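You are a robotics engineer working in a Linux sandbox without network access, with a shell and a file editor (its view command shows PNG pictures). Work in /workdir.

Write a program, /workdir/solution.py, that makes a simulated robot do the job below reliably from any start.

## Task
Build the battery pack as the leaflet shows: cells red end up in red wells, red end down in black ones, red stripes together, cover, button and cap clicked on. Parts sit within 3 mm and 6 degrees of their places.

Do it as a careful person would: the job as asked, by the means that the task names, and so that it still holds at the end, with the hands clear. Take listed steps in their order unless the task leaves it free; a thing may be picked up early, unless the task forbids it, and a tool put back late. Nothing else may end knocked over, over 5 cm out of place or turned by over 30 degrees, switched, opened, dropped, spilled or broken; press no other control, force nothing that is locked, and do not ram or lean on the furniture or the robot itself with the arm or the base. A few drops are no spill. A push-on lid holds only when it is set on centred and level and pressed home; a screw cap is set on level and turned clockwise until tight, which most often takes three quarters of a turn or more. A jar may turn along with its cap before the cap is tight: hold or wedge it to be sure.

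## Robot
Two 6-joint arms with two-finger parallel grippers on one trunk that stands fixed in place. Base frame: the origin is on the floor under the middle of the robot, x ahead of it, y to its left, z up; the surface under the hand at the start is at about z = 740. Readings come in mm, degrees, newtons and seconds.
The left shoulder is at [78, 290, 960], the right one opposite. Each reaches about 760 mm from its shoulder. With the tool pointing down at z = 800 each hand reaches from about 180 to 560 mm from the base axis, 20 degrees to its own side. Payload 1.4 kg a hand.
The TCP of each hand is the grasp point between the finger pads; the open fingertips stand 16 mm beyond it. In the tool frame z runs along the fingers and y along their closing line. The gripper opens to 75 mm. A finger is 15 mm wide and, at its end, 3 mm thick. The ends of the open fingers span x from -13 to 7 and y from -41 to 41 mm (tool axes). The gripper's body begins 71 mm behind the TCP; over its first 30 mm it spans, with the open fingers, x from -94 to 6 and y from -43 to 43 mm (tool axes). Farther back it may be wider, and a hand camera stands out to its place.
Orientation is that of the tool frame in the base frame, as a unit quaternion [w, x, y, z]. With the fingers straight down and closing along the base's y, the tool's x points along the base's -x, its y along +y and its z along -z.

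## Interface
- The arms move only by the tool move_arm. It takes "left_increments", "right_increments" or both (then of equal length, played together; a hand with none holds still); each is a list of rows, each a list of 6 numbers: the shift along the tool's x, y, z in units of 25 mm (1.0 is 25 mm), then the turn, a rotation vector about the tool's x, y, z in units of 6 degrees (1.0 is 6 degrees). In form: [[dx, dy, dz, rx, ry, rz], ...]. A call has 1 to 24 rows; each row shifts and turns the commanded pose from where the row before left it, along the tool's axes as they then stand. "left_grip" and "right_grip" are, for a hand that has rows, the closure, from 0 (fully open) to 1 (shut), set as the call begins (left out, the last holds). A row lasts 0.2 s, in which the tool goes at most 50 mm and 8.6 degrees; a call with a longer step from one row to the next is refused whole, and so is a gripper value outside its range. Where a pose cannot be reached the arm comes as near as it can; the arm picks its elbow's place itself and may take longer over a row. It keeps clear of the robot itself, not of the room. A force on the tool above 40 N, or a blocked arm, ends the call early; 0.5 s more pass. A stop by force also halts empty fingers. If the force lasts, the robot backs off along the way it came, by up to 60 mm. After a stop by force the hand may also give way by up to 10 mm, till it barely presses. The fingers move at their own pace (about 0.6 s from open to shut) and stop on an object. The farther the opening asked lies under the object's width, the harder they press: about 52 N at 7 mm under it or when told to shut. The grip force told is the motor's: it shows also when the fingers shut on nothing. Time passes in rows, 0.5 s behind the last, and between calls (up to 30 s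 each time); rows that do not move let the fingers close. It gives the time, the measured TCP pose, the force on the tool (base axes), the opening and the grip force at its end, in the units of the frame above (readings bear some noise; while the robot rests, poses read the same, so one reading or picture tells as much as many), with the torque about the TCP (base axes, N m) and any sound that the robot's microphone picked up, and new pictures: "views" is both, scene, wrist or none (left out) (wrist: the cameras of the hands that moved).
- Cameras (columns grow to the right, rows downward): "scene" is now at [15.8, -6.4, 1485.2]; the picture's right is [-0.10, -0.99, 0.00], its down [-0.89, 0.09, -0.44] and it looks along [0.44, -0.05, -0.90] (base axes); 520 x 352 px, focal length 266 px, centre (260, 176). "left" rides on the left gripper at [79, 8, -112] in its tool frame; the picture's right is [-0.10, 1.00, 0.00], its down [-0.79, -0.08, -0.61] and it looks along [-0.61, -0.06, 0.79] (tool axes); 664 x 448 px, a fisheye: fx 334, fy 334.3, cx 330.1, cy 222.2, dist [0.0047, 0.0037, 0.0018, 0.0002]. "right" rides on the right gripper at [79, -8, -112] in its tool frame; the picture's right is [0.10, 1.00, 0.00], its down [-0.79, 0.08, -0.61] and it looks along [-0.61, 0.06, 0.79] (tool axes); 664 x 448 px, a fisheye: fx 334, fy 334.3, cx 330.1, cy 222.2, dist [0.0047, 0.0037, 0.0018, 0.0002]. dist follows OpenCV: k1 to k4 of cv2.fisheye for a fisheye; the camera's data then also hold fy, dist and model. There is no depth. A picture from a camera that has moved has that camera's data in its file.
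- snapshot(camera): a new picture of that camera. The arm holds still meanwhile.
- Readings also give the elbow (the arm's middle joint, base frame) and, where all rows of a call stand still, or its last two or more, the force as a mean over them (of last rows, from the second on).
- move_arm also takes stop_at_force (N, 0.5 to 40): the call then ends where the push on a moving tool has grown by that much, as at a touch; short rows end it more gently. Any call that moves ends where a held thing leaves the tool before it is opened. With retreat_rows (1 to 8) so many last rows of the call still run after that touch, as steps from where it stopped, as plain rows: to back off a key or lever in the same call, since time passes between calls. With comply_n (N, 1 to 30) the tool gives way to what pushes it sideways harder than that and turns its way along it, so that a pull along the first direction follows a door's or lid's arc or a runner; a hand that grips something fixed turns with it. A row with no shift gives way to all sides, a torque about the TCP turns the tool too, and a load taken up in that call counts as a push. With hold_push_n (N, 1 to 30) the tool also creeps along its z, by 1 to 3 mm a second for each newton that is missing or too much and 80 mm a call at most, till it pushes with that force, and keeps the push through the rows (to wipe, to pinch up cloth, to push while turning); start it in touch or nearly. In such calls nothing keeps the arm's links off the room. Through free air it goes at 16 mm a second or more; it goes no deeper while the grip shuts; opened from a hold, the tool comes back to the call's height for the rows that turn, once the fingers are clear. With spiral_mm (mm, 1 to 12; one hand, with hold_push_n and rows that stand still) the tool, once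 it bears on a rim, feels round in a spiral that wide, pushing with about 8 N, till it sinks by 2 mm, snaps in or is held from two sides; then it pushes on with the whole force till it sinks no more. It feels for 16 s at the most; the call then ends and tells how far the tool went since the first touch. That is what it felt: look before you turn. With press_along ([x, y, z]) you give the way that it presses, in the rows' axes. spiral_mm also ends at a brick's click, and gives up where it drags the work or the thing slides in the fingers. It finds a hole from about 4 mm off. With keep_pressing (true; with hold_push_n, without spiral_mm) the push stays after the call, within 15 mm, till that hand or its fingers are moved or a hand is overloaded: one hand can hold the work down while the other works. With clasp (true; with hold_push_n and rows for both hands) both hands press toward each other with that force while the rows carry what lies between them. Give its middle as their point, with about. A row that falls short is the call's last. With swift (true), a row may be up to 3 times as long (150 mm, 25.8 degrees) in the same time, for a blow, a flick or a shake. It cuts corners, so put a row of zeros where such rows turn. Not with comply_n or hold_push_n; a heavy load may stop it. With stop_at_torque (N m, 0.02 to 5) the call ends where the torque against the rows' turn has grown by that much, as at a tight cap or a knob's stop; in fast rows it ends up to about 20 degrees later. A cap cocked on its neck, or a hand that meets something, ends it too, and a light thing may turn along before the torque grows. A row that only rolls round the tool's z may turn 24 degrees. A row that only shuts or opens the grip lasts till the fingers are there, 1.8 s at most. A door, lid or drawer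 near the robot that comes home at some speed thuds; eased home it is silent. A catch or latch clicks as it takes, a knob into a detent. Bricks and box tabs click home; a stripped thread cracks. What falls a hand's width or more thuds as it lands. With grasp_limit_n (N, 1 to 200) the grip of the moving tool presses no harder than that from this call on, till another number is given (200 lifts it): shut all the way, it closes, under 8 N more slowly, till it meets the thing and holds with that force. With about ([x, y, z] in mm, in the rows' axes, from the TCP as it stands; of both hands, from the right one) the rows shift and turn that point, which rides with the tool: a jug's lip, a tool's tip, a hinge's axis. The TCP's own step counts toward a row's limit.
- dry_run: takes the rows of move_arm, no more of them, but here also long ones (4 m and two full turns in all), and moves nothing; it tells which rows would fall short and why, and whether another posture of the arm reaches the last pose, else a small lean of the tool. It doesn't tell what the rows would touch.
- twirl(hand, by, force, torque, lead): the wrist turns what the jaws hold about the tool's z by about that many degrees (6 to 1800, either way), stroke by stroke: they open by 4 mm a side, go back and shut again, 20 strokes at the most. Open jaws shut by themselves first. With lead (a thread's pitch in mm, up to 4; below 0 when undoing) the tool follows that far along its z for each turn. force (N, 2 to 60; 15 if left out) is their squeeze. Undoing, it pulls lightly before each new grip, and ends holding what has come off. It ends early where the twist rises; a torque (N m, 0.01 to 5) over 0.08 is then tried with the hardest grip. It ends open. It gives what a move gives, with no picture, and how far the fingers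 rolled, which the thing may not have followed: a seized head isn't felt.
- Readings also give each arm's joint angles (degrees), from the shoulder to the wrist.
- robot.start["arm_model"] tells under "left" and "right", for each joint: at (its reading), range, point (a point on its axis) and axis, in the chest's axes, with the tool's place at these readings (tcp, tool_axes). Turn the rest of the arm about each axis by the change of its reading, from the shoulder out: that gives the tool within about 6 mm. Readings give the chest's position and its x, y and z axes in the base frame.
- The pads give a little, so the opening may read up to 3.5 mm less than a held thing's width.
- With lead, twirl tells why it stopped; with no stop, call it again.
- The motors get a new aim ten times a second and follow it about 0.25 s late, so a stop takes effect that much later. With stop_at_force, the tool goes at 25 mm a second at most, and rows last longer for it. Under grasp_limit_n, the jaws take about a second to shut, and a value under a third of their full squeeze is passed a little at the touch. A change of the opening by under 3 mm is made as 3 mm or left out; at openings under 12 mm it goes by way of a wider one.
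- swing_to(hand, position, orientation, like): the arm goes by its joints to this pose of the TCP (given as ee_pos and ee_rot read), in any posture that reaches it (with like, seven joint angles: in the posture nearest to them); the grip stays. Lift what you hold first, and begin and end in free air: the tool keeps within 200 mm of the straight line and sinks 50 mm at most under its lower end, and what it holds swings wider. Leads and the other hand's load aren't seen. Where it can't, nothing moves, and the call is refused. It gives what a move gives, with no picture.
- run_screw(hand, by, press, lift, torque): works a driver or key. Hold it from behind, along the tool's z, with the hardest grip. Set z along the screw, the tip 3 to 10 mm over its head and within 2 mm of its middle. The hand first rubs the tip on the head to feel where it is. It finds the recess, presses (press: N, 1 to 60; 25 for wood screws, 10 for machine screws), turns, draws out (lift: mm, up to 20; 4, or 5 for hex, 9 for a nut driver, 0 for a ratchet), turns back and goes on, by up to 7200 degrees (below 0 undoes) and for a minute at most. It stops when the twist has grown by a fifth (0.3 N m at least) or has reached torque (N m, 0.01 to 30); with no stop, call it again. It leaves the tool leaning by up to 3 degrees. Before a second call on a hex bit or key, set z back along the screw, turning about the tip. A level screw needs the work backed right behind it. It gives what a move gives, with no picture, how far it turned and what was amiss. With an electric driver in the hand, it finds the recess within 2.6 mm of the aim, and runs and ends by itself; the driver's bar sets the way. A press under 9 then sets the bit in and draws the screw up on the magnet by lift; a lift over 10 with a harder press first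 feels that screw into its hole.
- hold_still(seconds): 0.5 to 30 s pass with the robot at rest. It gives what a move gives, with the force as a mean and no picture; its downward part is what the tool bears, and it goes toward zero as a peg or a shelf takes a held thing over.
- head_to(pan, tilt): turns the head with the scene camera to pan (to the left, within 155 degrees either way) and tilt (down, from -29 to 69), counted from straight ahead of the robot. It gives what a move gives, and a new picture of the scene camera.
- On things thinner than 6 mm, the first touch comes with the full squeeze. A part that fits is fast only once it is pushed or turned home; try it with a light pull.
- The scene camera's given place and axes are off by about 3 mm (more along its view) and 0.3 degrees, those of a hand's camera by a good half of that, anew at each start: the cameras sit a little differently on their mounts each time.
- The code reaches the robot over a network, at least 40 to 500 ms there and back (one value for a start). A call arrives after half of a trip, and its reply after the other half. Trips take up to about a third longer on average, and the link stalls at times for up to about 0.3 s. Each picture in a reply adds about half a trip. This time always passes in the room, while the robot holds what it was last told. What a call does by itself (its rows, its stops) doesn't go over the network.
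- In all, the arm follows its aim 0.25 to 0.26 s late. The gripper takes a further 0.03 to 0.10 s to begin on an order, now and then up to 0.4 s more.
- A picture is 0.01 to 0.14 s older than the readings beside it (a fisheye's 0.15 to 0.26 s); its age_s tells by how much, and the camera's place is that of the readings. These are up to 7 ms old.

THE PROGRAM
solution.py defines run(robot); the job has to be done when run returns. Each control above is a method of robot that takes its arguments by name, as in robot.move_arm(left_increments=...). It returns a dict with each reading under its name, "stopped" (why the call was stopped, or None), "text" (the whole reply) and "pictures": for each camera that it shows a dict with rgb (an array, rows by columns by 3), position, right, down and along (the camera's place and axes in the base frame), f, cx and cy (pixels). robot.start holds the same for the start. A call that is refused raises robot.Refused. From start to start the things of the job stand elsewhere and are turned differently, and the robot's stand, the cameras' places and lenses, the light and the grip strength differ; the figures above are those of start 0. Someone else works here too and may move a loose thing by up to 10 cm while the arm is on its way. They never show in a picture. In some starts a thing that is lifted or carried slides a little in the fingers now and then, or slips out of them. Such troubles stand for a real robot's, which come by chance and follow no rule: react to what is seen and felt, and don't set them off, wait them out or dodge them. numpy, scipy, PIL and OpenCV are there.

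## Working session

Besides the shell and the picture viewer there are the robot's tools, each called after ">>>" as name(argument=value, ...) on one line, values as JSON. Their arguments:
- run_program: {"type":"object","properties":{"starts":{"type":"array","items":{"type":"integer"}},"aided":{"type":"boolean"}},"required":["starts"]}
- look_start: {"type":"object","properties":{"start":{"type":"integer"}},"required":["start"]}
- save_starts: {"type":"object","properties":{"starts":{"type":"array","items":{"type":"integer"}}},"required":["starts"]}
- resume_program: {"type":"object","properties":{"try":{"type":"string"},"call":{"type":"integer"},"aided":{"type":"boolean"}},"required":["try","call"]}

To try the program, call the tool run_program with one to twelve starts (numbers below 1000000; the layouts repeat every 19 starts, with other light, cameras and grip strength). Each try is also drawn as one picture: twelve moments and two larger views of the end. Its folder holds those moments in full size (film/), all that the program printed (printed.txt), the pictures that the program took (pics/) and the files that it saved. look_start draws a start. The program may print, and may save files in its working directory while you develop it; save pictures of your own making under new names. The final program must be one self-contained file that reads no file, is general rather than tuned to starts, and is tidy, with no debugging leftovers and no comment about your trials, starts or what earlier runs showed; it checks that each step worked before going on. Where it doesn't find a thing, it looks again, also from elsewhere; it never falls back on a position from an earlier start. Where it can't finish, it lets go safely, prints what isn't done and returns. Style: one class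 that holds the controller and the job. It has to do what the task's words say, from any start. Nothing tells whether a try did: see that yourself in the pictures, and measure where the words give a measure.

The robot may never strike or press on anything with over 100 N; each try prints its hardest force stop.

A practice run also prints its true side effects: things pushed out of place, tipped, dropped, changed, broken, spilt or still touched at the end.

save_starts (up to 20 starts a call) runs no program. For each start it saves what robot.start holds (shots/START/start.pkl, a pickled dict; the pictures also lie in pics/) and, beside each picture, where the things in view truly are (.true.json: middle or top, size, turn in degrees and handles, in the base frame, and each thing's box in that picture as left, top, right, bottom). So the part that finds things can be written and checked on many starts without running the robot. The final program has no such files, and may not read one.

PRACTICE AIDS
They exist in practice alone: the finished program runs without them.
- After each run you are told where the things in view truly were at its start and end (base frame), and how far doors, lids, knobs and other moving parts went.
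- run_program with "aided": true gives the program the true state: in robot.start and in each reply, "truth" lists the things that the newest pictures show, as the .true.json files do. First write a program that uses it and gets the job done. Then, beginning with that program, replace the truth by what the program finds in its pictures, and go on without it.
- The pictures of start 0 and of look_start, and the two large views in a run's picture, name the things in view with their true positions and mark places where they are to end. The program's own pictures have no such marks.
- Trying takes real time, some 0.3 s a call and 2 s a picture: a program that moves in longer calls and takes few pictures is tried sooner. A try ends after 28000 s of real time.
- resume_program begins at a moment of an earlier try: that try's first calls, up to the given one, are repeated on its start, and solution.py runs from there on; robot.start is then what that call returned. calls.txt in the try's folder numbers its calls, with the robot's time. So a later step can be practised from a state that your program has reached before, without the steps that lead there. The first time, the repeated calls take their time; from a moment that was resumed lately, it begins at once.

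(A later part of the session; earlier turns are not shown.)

```bash
cd /workdir && cat src/a_geom.py src/b_solid.py src/c_parts.py
```

```text
"""Builds the battery pack of the leaflet with two arms and their hand cameras.

Every part is a small solid model. Pictures are matched to these models by colour and by edges, which gives
the true pose of the hand, of the part to take, of the part in the fingers and of the pack built so far.
A planner picks the hand, the grasp and any stops on the way for a new grip; after each placing a picture
tells whether the part sits. Lengths are in mm, angles in degrees, poses are 4 x 4 matrices in the base frame.
"""
import cv2
import numpy as np
from scipy.spatial import ConvexHull
from scipy.spatial.transform import Rotation


class Record:
    """A bundle of named values."""

    def __init__(self, **values):
        vars(self).update(values)


# ---------------------------------------------------------------- poses (single, or arrays of them)

UP = np.array([0.0, 0.0, 1.0])


def pose(position=(0, 0, 0), rotation=np.eye(3)):
    T = np.zeros(np.broadcast_shapes(np.shape(position)[:-1], np.shape(rotation)[:-2]) + (4, 4))
    T[..., :3, :3], T[..., :3, 3], T[..., 3, 3] = rotation, position, 1
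    return T


def shift(x=0.0, y=0.0, z=0.0):
    return pose(np.stack(np.broadcast_arrays(x, y, z), -1))


def turn(axis, angle):
    i, j = {"x": (1, 2), "y": (2, 0), "z": (0, 1)}[axis]
    T = pose(np.zeros(np.shape(angle) + (3,)))
    T[..., i, i] = T[..., j, j] = np.cos(np.radians(angle))
    T[..., j, i] = np.sin(np.radians(angle))
    T[..., i, j] = -T[..., j, i]
    return T


def inv(T):
    back = np.swapaxes(T[..., :3, :3], -1, -2)
    return pose(-(back @ T[..., :3, 3:])[..., 0], back)


def apply(T, points):
    points = np.asarray(points, float)
    return points @ np.swapaxes(T[..., :3, :3], -1, -2) + (T[..., None, :3, 3] if points.ndim > 1 else T[..., :3, 3])


def length(v):
    return np.linalg.norm(v, axis=-1)


def unit(v):
    return v / (length(v)[..., None] + 1e-12)


def angle_between(a, b):
    return np.degrees(np.arccos(np.clip((unit(a) * unit(b)).sum(-1), -1, 1)))


def heading(v):
    return np.degrees(np.arctan2(v[..., 1], v[..., 0]))


def moved(T, twist):
    """T shifted by a twist's first three numbers and turned about its own origin by the rest, in base axes."""
    twist = np.asarray(twist, float)
    turned = Rotation.from_rotvec(np.radians(twist[..., 3:])).as_matrix() @ T[..., :3, :3]
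    return pose(T[..., :3, 3] + twist[..., :3], turned)


def twist_between(A, B):
    """The twist that takes pose A to pose B."""
    turned = Rotation.from_matrix(B[..., :3, :3] @ np.swapaxes(A[..., :3, :3], -1, -2)).as_rotvec()
    return np.concatenate([B[..., :3, 3] - A[..., :3, 3], np.degrees(turned)], -1)


def line_between(A, B, step, turn_step=6.0):
    """Poses from just after A to B, evenly spaced."""
    twist = twist_between(A, B)
    count = int(np.ceil(max(length(twist[:3]) / step, length(twist[3:]) / turn_step, 1e-6)))
    return moved(A, np.outer(np.arange(1, count + 1) / count, twist))


def spread(*sigmas, axes=np.eye(4), lever=(0, 0, 0)):
    """The covariance of a twist whose sigmas are given along the axes of a pose, felt at the end of a lever."""
    both = np.kron(np.eye(2), axes[:3, :3])
    both[:3, 3:] = np.radians(np.cross(axes[:3, :3].T, lever).T)
    return both @ np.diag(np.square(np.array(sigmas, float))) @ both.T


# ---------------------------------------------------------------- solid models

SIDE_LIGHT = np.array([0.58, 0.54, 0.45])  # on an upright face, as a share of the light on a level one


def rect(long, wide, radius=0.0, at=(0, 0)):
    """A rectangle's outline, anticlockwise, with rounded corners if a radius is given."""
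    angles = np.radians([0, 22.5, 45, 67.5, 90] if radius else [0])
    return np.array([(at[0] + sx * (long / 2 - radius) + radius * np.cos(a + k * np.pi / 2),
                      at[1] + sy * (wide / 2 - radius) + radius * np.sin(a + k * np.pi / 2))
                     for k, (sx, sy) in enumerate([(1, 1), (-1, 1), (-1, -1), (1, -1)]) for a in angles])


def disc(diameter, at=(0, 0), sides=20):
    angles = np.arange(sides) * 2 * np.pi / sides
    return np.c_[np.cos(angles), np.sin(angles)] * diameter / (1 + np.cos(np.pi / sides)) + at


def loft(low, high, colour, holes=(), shiny=False):
    """The convex solid between two outlines of equally many points, less its convex holes."""
    n, corners = len(low), np.vstack([low, high])
    middle = corners.mean(0)
    low_next, high_next = np.roll(low, -1, 0), np.roll(high, -1, 0)
    normals = np.vstack([np.cross(high_next - low, high - low_next),
                         np.cross(low - middle, low_next - middle).sum(0),
                         np.cross(high - middle, high_next - middle).sum(0)])
    on_face = np.vstack([low, low[0], high[0]])
    normals = unit(normals) * np.sign(((on_face - middle) * normals).sum(1))[:, None]
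    side = np.arange(n)
    return Record(normals=normals, offsets=(corners @ normals.T).max(0), corners=corners, middle=middle,
                  radius=np.linalg.norm(corners - middle, axis=1).max(), colour=np.array(colour, float),
                  holes=holes, shiny=shiny, painted=False,
                  starts=np.vstack([low, high, low]), ends=np.vstack([low_next, high_next, high]),
                  faces=np.c_[np.r_[side, side, side], np.r_[[n] * n, [n + 1] * n, (side - 1) % n]])


def prism(outline, z0, z1, colour, holes=(), shiny=False, frame=np.eye(4)):
    low, high = (apply(frame, np.c_[outline, np.full(len(outline), z)]) for z in (z0, z1))
    return loft(low, high, colour, holes, shiny)


def patch(outline, z, colour, shiny=False, frame=np.eye(4)):
    """A mark painted on a face."""
    mark = prism(outline, z - 0.05, z + 0.05, colour, shiny=shiny, frame=frame)
    top = slice(len(outline), 2 * len(outline))
    mark.starts, mark.ends, mark.faces, mark.painted = mark.starts[top], mark.ends[top], mark.faces[top], True
    return mark


def side_patches(outline, half_width, colour):
    """The same mark on both long sides; the outline is given in x and z."""
    return [patch(outline * [1, s], half_width, colour, frame=turn("x", 90 * s)) for s in (1, -1)]


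def model(solids, step=2.0, **facts):
    """A rigid thing made of solids, with points strung along all their edges."""
    columns = []
    for solid in solids:
        for piece in (solid, *solid.holes):
            along = piece.ends - piece.starts
            counts = np.ceil(np.linalg.norm(along, axis=1) / step - 0.377).astype(int)
            edge = np.repeat(np.arange(len(counts)), counts)
            share = np.concatenate([(np.arange(n) + 0.5) / max(n, 1) for n in counts])
            columns.append((piece.starts[edge] + along[edge] * share[:, None], unit(along)[edge],
                            piece.normals[piece.faces[edge]], np.full(len(edge), piece is not solid)))
    points, tangents, normals, hollow = (np.concatenate(c) for c in zip(*columns))
    corners = np.vstack([s.corners for s in solids])
    low, high = corners.min(0), corners.max(0)
    return Record(solids=solids, points=points, tangents=tangents, normals=normals, hollow=hollow,
                  corners=corners, low=low, high=high, middle=(low + high) / 2,
                  radius=np.linalg.norm(high - low) / 2, **facts)


def near_ray(origin, rays, middle, radius):
    way = middle - origin
    reach = way @ way - radius ** 2
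    return np.flatnonzero(rays @ way > np.sqrt(reach)) if reach > 0 else np.arange(len(rays))


def crossing(solid, origin, rays):
    """Where rays enter and leave a convex solid, and by which faces."""
    slope = rays @ solid.normals.T
    slope[slope == 0] = 1e-12
    t = (solid.offsets - solid.normals @ origin) / slope
    entering, leaving = np.where(slope < 0, t, -np.inf), np.where(slope > 0, t, np.inf)
    face_in, face_out, rows = entering.argmax(1), leaving.argmin(1), np.arange(len(rays))
    return entering[rows, face_in], leaving[rows, face_out], face_in, face_out


def cast(things, origin, rays, favoured=0):
    """What the rays meet first: its distance, index among the things, shaded colour and shine.

    The first so many things are favoured: they show even where they sink a little into the others.
    """
    n = len(rays)
    hit = Record(depth=np.full(n, np.inf), thing=np.full(n, -1), colour=np.full((n, 3), 90.0),
                 shiny=np.zeros(n, bool))
    for index, thing in enumerate(things):
        near = near_ray(origin, rays, apply(thing.pose, thing.model.middle), thing.model.radius)
        if not len(near):
            continue
        start, local = apply(inv(thing.pose), origin), rays[near] @ thing.pose[:3, :3]
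        slack = 4.0 * (index >= favoured) * (hit.thing >= 0) * (hit.thing < favoured)
        for solid in thing.model.solids:
            k = near_ray(start, local, solid.middle, solid.radius)
            if not len(k):
                continue
            t, end, face, _ = crossing(solid, start, local[k])
            keep = (t < end) & (t > 0) & (t < hit.depth[near[k]])
            k, t, end = k[keep], t[keep], end[keep]
            normal, colour = solid.normals[face[keep]], np.tile(solid.colour, (len(k), 1))
            for hole in solid.holes:
                h = near_ray(start, local[k], hole.middle, hole.radius)
                t0, t1, _, face = crossing(hole, start, local[k[h]])
                inside = (t0 <= t[h] + 0.5) & (t[h] < t1) & (t0 < t1)
                h = h[inside]
                t[h], normal[h], colour[h] = t1[inside], -hole.normals[face[inside]], hole.colour
            keep = (t < end) & (t < hit.depth[near[k]] - slack[near[k]])
            k = near[k[keep]]
            sky = np.clip(normal[keep] @ thing.pose[2, :3], -0.3, 1)[:, None]
            hit.depth[k], hit.thing[k], hit.shiny[k] = t[keep], index, solid.shiny
            hit.colour[k] = colour[keep] * (sky + (1 - sky) * SIDE_LIGHT)
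    return hit


# ---------------------------------------------------------------- the things on the bench
# A part's frame has its origin in the middle of its foot and x along the pack, with the red end at -x.

BOARD, TABLE, OAK, PAPER = (215, 195, 150), (118, 93, 68), (186, 146, 95), (225, 218, 200)
SLATE, BLACK, WHITE, WELL, DARK = (80, 85, 92), (57, 57, 56), (232, 228, 208), (122, 108, 104), (20, 20, 20)
RED, GREEN, LACQUER, STRIPE, TEAL = (215, 78, 64), (100, 150, 93), (62, 132, 77), (225, 92, 78), (50, 90, 90)
COPPER, YELLOW, ORANGE, STEEL, LABEL = (155, 88, 44), (215, 175, 45), (238, 128, 50), (175, 175, 175), (200, 175, 115)
TAB = (130, 55, 30)

BOARD_SIZE, BOARD_MIDDLE, BOARD_HEIGHT = (800, 290), (0, -30), 12
RACK_HOLES = [(-240 + 50 * i, -75 + 27 * j) for i in range(-2, 3) for j in (-1, 1)]
PITCH = 21.5
WELLS = [(PITCH * i, PITCH * j / 2, i % 2 == 0) for j in (1, -1) for i in range(2, -3, -1)]  # x, y, whether it is red
PINS = ((-32.2, -21), (52.5, 21))
POCKETS = ((-43, 16.1), (-10.75, 37.5), (32.25, 37.5))  # x of each bus bar, and its length

GROUND = model([prism(rect(1200, 785, at=(60, 162)), -50, -BOARD_HEIGHT, TABLE)], step=1000)
BENCH = model([prism(rect(*BOARD_SIZE, at=BOARD_MIDDLE), -BOARD_HEIGHT, 0, BOARD),
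               prism(rect(140.3, 76.1, 10.6), 0, 6.8, OAK, [prism(rect(122, 57.8, 3), 0.2, 6.81, DARK)]),
               prism(rect(236, 88, at=(-240, -75)), 0, 17.8, OAK,
                     [prism(disc(19.8, at, 12), 0.5, 17.81, (100, 75, 45)) for at in RACK_HOLES])], step=5)
FIXTURES = model([*BENCH.solids[1:], prism(rect(112, 49, at=(165, -115)), 0, 9, OAK)], step=1000)
LEAFLET = model([prism(rect(297, 420, at=(148.5, 0)), -3, 0, PAPER, frame=turn("y", -60))], step=8)
SURROUNDINGS = model([prism(rect(100, 2000, at=(720, 0)), -50, 900, STEEL),  # the walls to the right and behind
                      prism(rect(2000, 100, at=(0, 610)), -50, 900, STEEL),
                      loft(np.c_[disc(216, (542, 138), 10), np.full(10, -12)],  # a heap of cloth
                           np.c_[disc(130, (545, 135), 10), np.full(10, 120)], TEAL)], step=1000)
STAND = model([prism(rect(3000, 3000), -50, -BOARD_HEIGHT - 0.5, STEEL)], step=1000)
FLOORS = (GROUND, BENCH, STAND)
TRUNK = model([prism(rect(400, 860, at=(-40, 0)), 845, 860, BLACK),  # the robot's shelf and the feet of its arms, in the base frame
               *(prism(disc(90, (60, y), 8), 860, 1000, BLACK) for y in (-300, 300))], step=1000)
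TRAY = model([prism(rect(119.5, 55.2, 3.8), 0, 14.2, SLATE, [prism(rect(112.1, 47.7, 2), 3.3, 14.21, SLATE)]),
              *side_patches(rect(12.3, 9.4, at=(-49.8, 9.5)), 27.6, RED)])
CRADLE = model([prism(rect(112.3, 48.1, 4), 0, 24.6, WHITE,
                      [prism(disc(18.3, (x, y)), 3, 24.61, WELL) for x, y, _ in WELLS]),
                *(mark for x, _, red in WELLS[:5]
                  for mark in side_patches(rect(16, 8.5, at=(x, 20.2)), 24.05, RED if red else BLACK))])
CELL = model([prism(disc(18), 0, 58, GREEN), prism(disc(18), 58, 65, RED), patch(disc(7.2, sides=12), 65, STEEL, True),
              patch(disc(14, sides=12), 0, STEEL, True, turn("x", 180))], step=1.3)
CARRIER = model([prism(rect(112, 47.6, 3.3), 0, 10.7, BLACK),
                 prism(rect(107, 42.3), 10.7, 13.3, BLACK,
                       [prism(rect(size + 2.8, 39.3, at=(x, 0)), 10.6, 13.31, BLACK) for x, size in POCKETS]),
                 patch(rect(2, 35.6, at=(-55, 0)), 13.3, RED), *side_patches(rect(12.3, 10.6, at=(-46, 5.4)), 23.8, RED),
                 *(patch(disc(8.5, (x, y), 12), 10.7, STEEL) for x, y, _ in WELLS),
                 *(prism(disc(5.2, (x, s * y), 8), 10.7, 24.7, BLACK) for x, y in PINS for s in (-1, 1)),
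                 *(prism(disc(3, at, 6), 24.7, 28.7, BLACK) for at in PINS)])
NARROW_BAR, WIDE_BAR = (model([prism(rect(size, 36.4), 0, 0.6, COPPER, shiny=True),
                               prism(rect(13.7, 1.2), 0.6, 12.6, TAB, shiny=True)], step=1.3) for size in (16.1, 37.5))
CIRCUIT = model([prism(rect(111.8, 48.9), 0, 1.2, LACQUER, [prism(disc(3.8, at, 10), -0.01, 1.21, DARK) for at in PINS], True),
                 prism(rect(25.3, 25.4, at=(-11, 0)), 1.2, 17.4, BLACK), patch(rect(10.2, 38.3, at=(-48.8, 0)), 1.2, STRIPE),
                 *(patch(rect(20.2, 1.8, at=(-11, y)), 17.4, LABEL) for y in (-9, -3, 3, 9)),
                 *(prism(rect(a, b, at=(x, y)), 1.2, 1.7, BLACK) for a, b, x, y in (
                     (6, 12, -35, 4), (10, 10, 16, 8), (8, 6, 16, -10), (8, 6, 32, -9), (12, 4, 34, 9), (4, 14, 45, 0)))])
COVER = model([prism(rect(120.1, 57, 4), 0, 79, SLATE, [prism(rect(116, 53), -0.01, 79.01, DARK)]),
               prism(rect(120, 56.8), 79, 81, SLATE, [prism(rect(29, 29, at=(-11, 0)), 78.99, 81.01, DARK)]),
               *(prism(rect(77.4, 5.8, at=(-17.1, y)), 81, 85.6, BLACK) for y in (-23, 23)),
               prism(rect(21.6, 30.9, 3, (42.4, 0)), 81, 86, BLACK, [prism(rect(17.1, 24.7, 1, (42.4, 0)), 80.9, 86.01, BLACK)]),
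               *side_patches(rect(12.3, 78.2, at=(-50.1, 39.1)), 28.5, RED),
               *side_patches(rect(62, 15.3, at=(8, 41.6)), 28.5, LABEL)])
CAP = model([prism(rect(34, 34, 3.3), 0, 12.7, YELLOW)], step=1.3)
BUTTON = model([prism(rect(16.1, 23.9, 2.2), 0, 15.5, ORANGE)], step=1.0)

# The hand, in the tool frame. A finger's sections: z, front and back in x, thickness.
FINGER_SECTIONS = ((15.1, 6.2, -5.9, 2.7), (-11.4, 6.1, -25.8, 7.5), (-50.5, 6.2, -48.1, 23.6), (-66, 6.2, -56, 23.6))


def finger(side):
    cuts = [np.array([(front, 0, z), (front, side * thick, z), (back, side * thick, z), (back, 0, z)])
            for z, front, back, thick in FINGER_SECTIONS]
    return model([loft(a, b, BLACK) for a, b in zip(cuts, cuts[1:])], step=1.0)


FINGERS = {side: finger(side) for side in (-1, 1)}
PALM = model([prism(rect(110, 140, at=(-44, 0)), -130, -61, BLACK)], step=100)


def thing(shape, T, **facts):
    return Record(model=shape, pose=T, **facts)


def hand_things(tool, opening):
    return [thing(FINGERS[s], tool @ shift(y=s * opening / 2)) for s in (-1, 1)] + [thing(PALM, tool)]
```

```bash
cd /workdir && cat src/d_vision.py src/e_arm.py
```

```text
# ---------------------------------------------------------------- pictures

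def make_view(picture, camera_pose=None):
    """A picture with its lens and camera pose; x of that pose is right, y down, z ahead."""
    given = Rotation.from_matrix(np.array([picture["right"], picture["down"], picture["along"]]).T)
    given = pose(picture["position"], given.as_matrix())
    fisheye = picture.get("model") == "fisheye"
    return Record(rgb=np.asarray(picture["rgb"], np.uint8), given=given,
                  pose=given if camera_pose is None else camera_pose, gain=np.ones(3, np.float32),
                  focal=np.array([picture["f"], picture.get("fy", picture["f"])]),
                  centre=np.array([picture["cx"], picture["cy"]]) - PIXEL_OFFSET[fisheye],
                  dist=np.array(picture["dist"]) if fisheye else None, blockers=[])


PIXEL_OFFSET = {True: 0.0, False: 0.5}


def lens_factor(view, theta):
    k, t2 = view.dist, theta * theta
    return 1 + t2 * (k[0] + t2 * (k[1] + t2 * (k[2] + t2 * k[3])))


def project(view, points):
    p = (points - view.pose[:3, 3]) @ view.pose[:3, :3]
    if view.dist is None:
        scale = 1 / np.maximum(p[..., 2], 1.0)
    else:
        r = np.hypot(p[..., 0], p[..., 1]) + 1e-9
        theta = np.arctan2(r, p[..., 2])
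        scale = theta * lens_factor(view, np.minimum(theta, 1.5)) / r
    return p[..., :2] * scale[..., None] * view.focal + view.centre


def rays_through(view, pixels):
    p = (pixels - view.centre) / view.focal
    if view.dist is None:
        return unit(np.c_[p, np.ones(len(p))]) @ view.pose[:3, :3].T
    theta = r = np.hypot(p[:, 0], p[:, 1]) + 1e-9
    for _ in range(4):
        theta = r / lens_factor(view, theta)
    return np.c_[p * (np.sin(theta) / r)[:, None], np.cos(theta)] @ view.pose[:3, :3].T


def in_picture(view, pixels, border=3):
    height, width = view.rgb.shape[:2]
    inside = ((pixels > border) & (pixels < [width - 1 - border, height - 1 - border])).all(-1)
    return inside & (np.linalg.norm(pixels - view.centre, axis=-1) < 1.06 * view.focal[0]
                     if view.dist is not None else True)


def sample(image, pixels):
    """The image's values at pixels given as an array of two axes."""
    pixels = pixels.astype(np.float32)
    return cv2.remap(image, pixels[..., 0], pixels[..., 1], cv2.INTER_LINEAR, borderMode=cv2.BORDER_REPLICATE)


def smoothed(view, sigma):
    return cv2.GaussianBlur(view.rgb.astype(np.float32), (0, 0), sigma) * view.gain


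def expected_edges(view, targets, others, most=900):
    """The edges of the targets that this view should show, with the change of colour across each."""
    eye, parts = view.pose[:3, 3], []
    for index, thing in enumerate(targets):
        m = thing.model
        facing = np.einsum("nij,nj->ni", m.normals, unit(apply(inv(thing.pose), eye) - m.points)) > 0
        sharp = (m.normals[:, 0] * m.normals[:, 1]).sum(1) < 0.7
        k = np.flatnonzero((facing[:, 0] != facing[:, 1]) & (sharp | ~m.hollow) | sharp & (facing[:, 0] | m.hollow))
        parts.append((apply(thing.pose, m.points[k]), m.tangents[k] @ thing.pose[:3, :3].T, np.full(len(k), index), sharp[k]))
    points, tangents, owner, sharp = (np.concatenate(c) for c in zip(*parts))
    pixels = project(view, points)
    along = project(view, points + 0.1 * tangents) - pixels
    along_share = np.linalg.norm(along, axis=1) * np.linalg.norm(points - eye, axis=1) / (0.1 * view.focal[0])
    k = np.flatnonzero(in_picture(view, pixels) & (along_share > 0.2))
    if len(k) > 3 * most:
        k = np.sort(np.random.default_rng(0).choice(k, 3 * most, replace=False))
    points, pixels, owner, sharp, across = points[k], pixels[k], owner[k], sharp[k], unit(along[k])[:, ::-1] * [1, -1]
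    things = [*targets, *others, *view.blockers]
    offsets = np.array([-1.5, -0.1, 0.1, 1.5])[:, None, None]
    hit = cast(things, eye, rays_through(view, (pixels + offsets * across).reshape(-1, 2)), len(targets))
    depth, met, colour = hit.depth.reshape(4, -1), hit.thing.reshape(4, -1), hit.colour.reshape(4, -1, 3)
    gap = depth - np.linalg.norm(points - eye, axis=1)
    own = ((met[1:3] == owner) & (abs(gap[1:3]) < np.where(sharp, 1, 5) + depth[1:3].clip(0, 2000) / 250)).any(0)
    free = ((met == owner) | (gap > -4)).all(0)
    change, shiny = colour[3] - colour[0], hit.shiny.reshape(4, -1)[[0, 3]].any(0)
    contrast = np.linalg.norm(change, axis=1) / (np.linalg.norm(colour[3] + colour[0], axis=1) / 2 + 60)
    is_edge = np.linalg.norm(colour[2] - colour[1], axis=1) > 0.4 * np.linalg.norm(change, axis=1)
    k = np.flatnonzero(own & free & is_edge & (contrast > 0.09))
    return Record(points=points[k], pixels=pixels[k], across=across[k], change=unit(change[k]), shiny=shiny[k],
                  contrast=contrast[k], view=view)


def edge_motion(edges, pivot):
    """How the edges' pixels move with a twist of their things about the pivot."""
    view, arm = edges.view, edges.points - pivot
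    by_shift = np.stack([project(view, edges.points + 0.01 * e) - edges.pixels for e in np.eye(3)], -1) / 0.01
    return np.concatenate([by_shift, np.radians(np.cross(arm[:, None], by_shift))], -1)


def edge_strength(edges, slope, brightness):
    """How well colour slopes, one row for each edge point, agree with the expected change."""
    size = np.linalg.norm(slope, axis=-1)
    agreed = np.maximum(np.einsum("nkc,nc->nk", slope, edges.change), 0.25 * size)
    return np.where(edges.shiny[:, None], size, agreed) / (brightness + 60)


def edge_candidates(edges, reach):
    """The three likeliest places of each edge point along its normal: offsets and weights."""
    steps = np.arange(-reach - 1, reach + 1.1, 0.5)
    image, along = smoothed(edges.view, 0.6), edges.across[:, None, ::-1] * [1, -1]
    line = edges.pixels[:, None] + steps[:, None] * edges.across[:, None]
    profile = sum(sample(image, line + s * along) for s in (-1, 0, 1)) / 3
    slope = (profile[:, 3:] - profile[:, :-3]) / 1.5
    score = edge_strength(edges, slope, np.linalg.norm(profile[:, 3:] + profile[:, :-3], axis=-1) / 2)
    raw = np.linalg.norm(slope, axis=-1)
    raw = np.where(edges.shiny[:, None], raw, np.maximum(np.einsum("nkc,nc->nk", slope, edges.change), 0.25 * raw))
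    before, here, after = raw[:, :-2], raw[:, 1:-1], raw[:, 2:]
    peak = np.where((here > before) & (here >= after), score[:, 1:-1], 0)
    fine = 0.25 * (before - after) / np.minimum(before - 2 * here + after, -1e-6)
    best = np.argsort(-peak, 1)[:, :3]
    offset = np.take_along_axis(steps[2:-3] + 0.25 + fine, best, 1)
    strength = np.take_along_axis(peak, best, 1)
    usual = 0.012 + 0.06 * np.minimum(edges.contrast, 1)[:, None]
    return offset, strength ** 2 / (strength ** 2 + usual ** 2)


def rough_twist(all_edges, motions, centre, cov, rounds=4, count=700):
    """The twist, drawn from the given spread, that lays most edges on slopes of their pictures."""
    rng, root = np.random.default_rng(0), np.linalg.cholesky(cov + 1e-9 * np.eye(6))
    best, width = np.zeros(6), 1.0
    wobble = np.sqrt(np.mean(np.concatenate([((m @ root) ** 2).sum((1, 2)) for m in motions])))
    for _ in range(rounds):
        draws = best + width * rng.standard_normal((count, 6)) * (np.arange(count) > 0)[:, None]
        score = -0.01 * (draws ** 2).sum(1) * sum(min(len(m), 250) for m in motions) / 6
        sigma = float(np.clip(wobble * width / 6, 1.0, 4.0))
        for edges, motion in zip(all_edges, motions):
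            k = np.unique(np.linspace(0, len(motion) - 1, 250).astype(int))
            image = smoothed(edges.view, sigma)
            at = edges.pixels[k, None] + np.einsum("nij,kj->nki", motion[k], centre + draws @ root.T)
            a, b = (sample(image, at + s * sigma * edges.across[k, None]) for s in (-1, 1))
            strength = edge_strength(Record(change=edges.change[k], shiny=edges.shiny[k]), b - a,
                                     np.linalg.norm(a + b, axis=-1) / 2)
            score += (strength / (strength + 0.04 + 0.25 * edges.contrast[k, None])).sum(0)
        best, width = draws[score.argmax()], width * 0.45
    return centre + root @ best


def fit_twist(find_edges, start, cov, sign=1, search=False, reaches=(5, 3)):
    """Refines a pose by edges. find_edges(pose) lists the edges expected in each view at that pose.

    sign is 1 for the pose of a thing and -1 for that of the camera. The result tells the pose, what the
    edges alone know of it (information), its covariance and the share of edge points that were met.
    """
    T, prior = start, np.linalg.inv(cov)
    fit = Record(pose=T, information=np.zeros((6, 6)), cov=cov, support=0.0, count=0)
    for reach in ((None,) if search else ()) + tuple(reaches):
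        all_edges = [e for e in find_edges(T) if len(e.points) > 2]
        if not all_edges:
            return fit
        motions = [sign * edge_motion(e, T[:3, 3]) for e in all_edges]
        home = twist_between(T, start)
        if reach is None:
            T = moved(T, rough_twist(all_edges, motions, home, cov))
            continue
        J = np.concatenate([np.einsum("nij,ni->nj", m, e.across) for e, m in zip(all_edges, motions)])
        offset, weight = (np.concatenate(c) for c in zip(*[edge_candidates(e, reach) for e in all_edges]))
        trust = np.concatenate([np.full(len(m), min(1, 60 / len(m)) / 0.5 ** 2) for m in motions])
        step = np.zeros(6)
        for sigma in np.geomspace(reach / 1.6, 0.7, 8):
            share = weight * np.exp(-0.5 * ((offset - (J @ step)[:, None]) / sigma) ** 2)
            total = share.sum(1)
            share = share / (total + 0.05)[:, None] * weight * trust[:, None]
            information = (J * share.sum(1)[:, None]).T @ J
            step = np.linalg.solve(information + prior, J.T @ (share * offset).sum(1) + prior @ home)
        T = moved(T, step)
        met = (weight * (abs(offset - (J @ step)[:, None]) < 1.2)).max(1)
        fit = Record(pose=T, information=information, cov=np.linalg.inv(information + prior),
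                     support=float(met.mean()), count=len(met))
    return fit


def fit_things(things, views, others, cov, search=False, reaches=(5, 3)):
    """The pose of a thing, and of any that move with it, from views whose cameras are known."""
    middle = things[0].pose @ pose(things[0].model.middle)

    def find_edges(T):
        trial = [thing(t.model, T @ inv(middle) @ t.pose) for t in things]
        return [expected_edges(v, trial, others) for v in views]

    fit = fit_twist(find_edges, middle, cov, 1, search, reaches)
    fit.pose = fit.pose @ pose(-things[0].model.middle)
    return fit


def from_elsewhere(view, T):
    """The view with another guess of its camera's pose. What blocks the view rides with the camera."""
    blockers = [thing(b.model, T @ inv(view.pose) @ b.pose) for b in view.blockers]
    return Record(**{**vars(view), "pose": T, "blockers": blockers})


def fit_camera(view, marks, others, cov, search=False, reaches=(5, 3)):
    """The pose of a camera from things whose poses are known."""
    return fit_twist(lambda T: [expected_edges(from_elsewhere(view, T), marks, others)], view.pose, cov, -1, search, reaches)


# ---------------------------------------------------------------- the arms

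HANDS = ("left", "right")
SIDE = {"left": 1, "right": -1}
JOINT_RANGE = np.array([[-148, 173], [-88, 118], [24, 175], [-88, 88], [2, 178], [-118, 118]], float)
STIFFNESS = np.array([80.0, 80, 80, 10, 10, 10])  # N m for each radian by which a joint trails its command
FRICTION = np.array([0.17, 0.42, 0.3, 0.3, 0.18, 0.22])  # degrees by which a moving joint trails
LINK_LOADS = ((1.3, (0, 0, 132)), (1.0, (-30, 0, 122)), (0.45, (0, 0, 37)), (0.35, (0, 0, 25)), (0.7, (9, 0, 76)))
SHOULDER, UPPER_ARM, FOREARM, WRIST, TOOL_OFFSET = (60, 300, 960), 264, (-60, 0, 245), 74, (44, 0, 166)
POINTING_DOWN = turn("y", 180)

# What a calibration holds: a twist of the shoulder, joint offsets, the sag of joints 2 to 5 for each N m,
# and a twist of the tool; with the values and the sigmas that are assumed before anything is measured.
UNCALIBRATED = np.r_[0, 0, -4, 0, -1, 0, np.zeros(6), 0.1, 0.1, 0.5, 0.5, np.zeros(6)]
CALIBRATION_SIGMA = np.r_[10, 5, 5, 0.5, 0.8, 0.1, [1.6] * 6, 0.08, 0.08, 0.4, 0.4, [0.6] * 3, [0.15] * 3]


def joint_frames(hand, q):
    """The frames of the six joints and of the tool."""
    s, q = SIDE[hand], np.moveaxis(np.asarray(q, float), -1, 0)
    links = (pose(np.multiply(SHOULDER, (1, s, 1))) @ turn("z", -s * q[0]), shift(20) @ turn("y", q[1]),
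             shift(z=UPPER_ARM) @ turn("y", q[2]), pose(FOREARM) @ turn("y", q[3]),
             shift(z=WRIST) @ turn("x", -s * (q[4] - 90)), turn("z", -s * q[5]), pose(TOOL_OFFSET))
    frames = [links[0]]
    for link in links[1:]:
        frames.append(frames[-1] @ link)
    return frames


def tool_at(hand, q):
    return joint_frames(hand, q)[-1]


def joints_for(hand, T):
    """The joint angles that put the tool at T; beyond the reach the elbow's angle falls out of its range."""
    s, R = SIDE[hand], T[..., :3, :3]
    w = T[..., :3, 3] - R @ TOOL_OFFSET - np.multiply(SHOULDER, (1, s, 1))
    swivel = heading(w)
    M = turn("z", -swivel)[..., :3, :3] @ R
    pitch = np.arctan2(M[..., 0, 2], M[..., 2, 2]) % (2 * np.pi)
    r, z = length(w[..., :2]) - 20 - WRIST * np.sin(pitch), w[..., 2] - WRIST * np.cos(pitch)
    fore = np.hypot(FOREARM[0], FOREARM[2])
    bend = np.arccos(np.clip((r * r + z * z - UPPER_ARM ** 2 - fore ** 2) / (2 * UPPER_ARM * fore), -1, 1))
    lift = np.arctan2(r, z) - np.arctan2(fore * np.sin(bend), UPPER_ARM + fore * np.cos(bend))
    elbow = bend + np.arctan2(-FOREARM[0], FOREARM[2])
    return np.degrees(np.stack([np.radians(-s * swivel), lift, elbow, pitch - lift - elbow,
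                                np.pi / 2 + s * np.arcsin(np.clip(M[..., 1, 2], -1, 1)),
                                -s * np.arctan2(M[..., 1, 0], M[..., 1, 1])], -1))


def range_left(q):
    return np.minimum(q - JOINT_RANGE[:, 0], JOINT_RANGE[:, 1] - q).min(-1)


def torques(hand, frames, point, force, joints=6):
    """What a force at a point asks of the first so many joints."""
    axes = zip((2, 1, 1, 1, 0, 2), (-SIDE[hand], 1, 1, 1, -SIDE[hand], -SIDE[hand]))
    return np.stack([(j < joints) * sign * (np.cross(point - F[..., :3, 3], force) * F[..., :3, axis]).sum(-1) / 1000
                     for j, (F, (axis, sign)) in enumerate(zip(frames, axes))], -1)


def joint_error(hand, calibration, true_q):
    frames = joint_frames(hand, true_q)
    load = sum(torques(hand, frames, apply(frames[j], centre), -9.81 * mass * UP, j + 1)
               for j, (mass, centre) in enumerate(LINK_LOADS, 1))
    return calibration[6:12] + np.r_[0, calibration[12:16], 0] * load


def shoulder_error(hand, calibration):
    shoulder = pose(np.multiply(SHOULDER, (1, SIDE[hand], 1)))
    return moved(shoulder, calibration[:6]) @ inv(shoulder)


def true_tool(hand, calibration, q):
    """Where the tool truly is when the joints read q."""
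    true_q = q + joint_error(hand, calibration, q + joint_error(hand, calibration, q))
    return shoulder_error(hand, calibration) @ tool_at(hand, true_q) @ moved(np.eye(4), calibration[16:])


def readings_for(hand, calibration, T):
    """What the joints read when the tool truly is at T."""
    true_q = joints_for(hand, inv(shoulder_error(hand, calibration)) @ T @ inv(moved(np.eye(4), calibration[16:])))
    return true_q - joint_error(hand, calibration, true_q)


def calibrate(hand, calibration, sightings, mount):
    """Fits a calibration to the camera poses that pictures gave. Returns it and its covariance."""
    prior = np.diag(CALIBRATION_SIGMA ** -2.0)
    q, seen, weight = (np.array([getattr(s, name) for s in sightings]) for name in ("q", "camera", "weight"))
    for _ in range(2):
        here = true_tool(hand, calibration, q) @ mount
        J, miss = camera_motion(hand, calibration, q, mount), twist_between(here, seen)
        surprise = np.einsum("ni,nij,nj->n", miss, weight, miss)
        weighted = np.swapaxes(J, 1, 2) @ weight / np.maximum(1, surprise / max(20, 3 * np.median(surprise)))[:, None, None]
        cov = np.linalg.inv(prior + (weighted @ J).sum(0))
        calibration = calibration + cov @ (np.einsum("nij,nj->i", weighted, miss) + prior @ (UNCALIBRATED - calibration))
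    return calibration, cov


def camera_motion(hand, calibration, q, mount):
    """How the camera's pose changes with each number of the calibration."""
    here = true_tool(hand, calibration, q) @ mount
    return np.stack([twist_between(here, true_tool(hand, calibration + 0.01 * e, q) @ mount) / 0.01
                     for e in np.eye(len(calibration))], -1)
```

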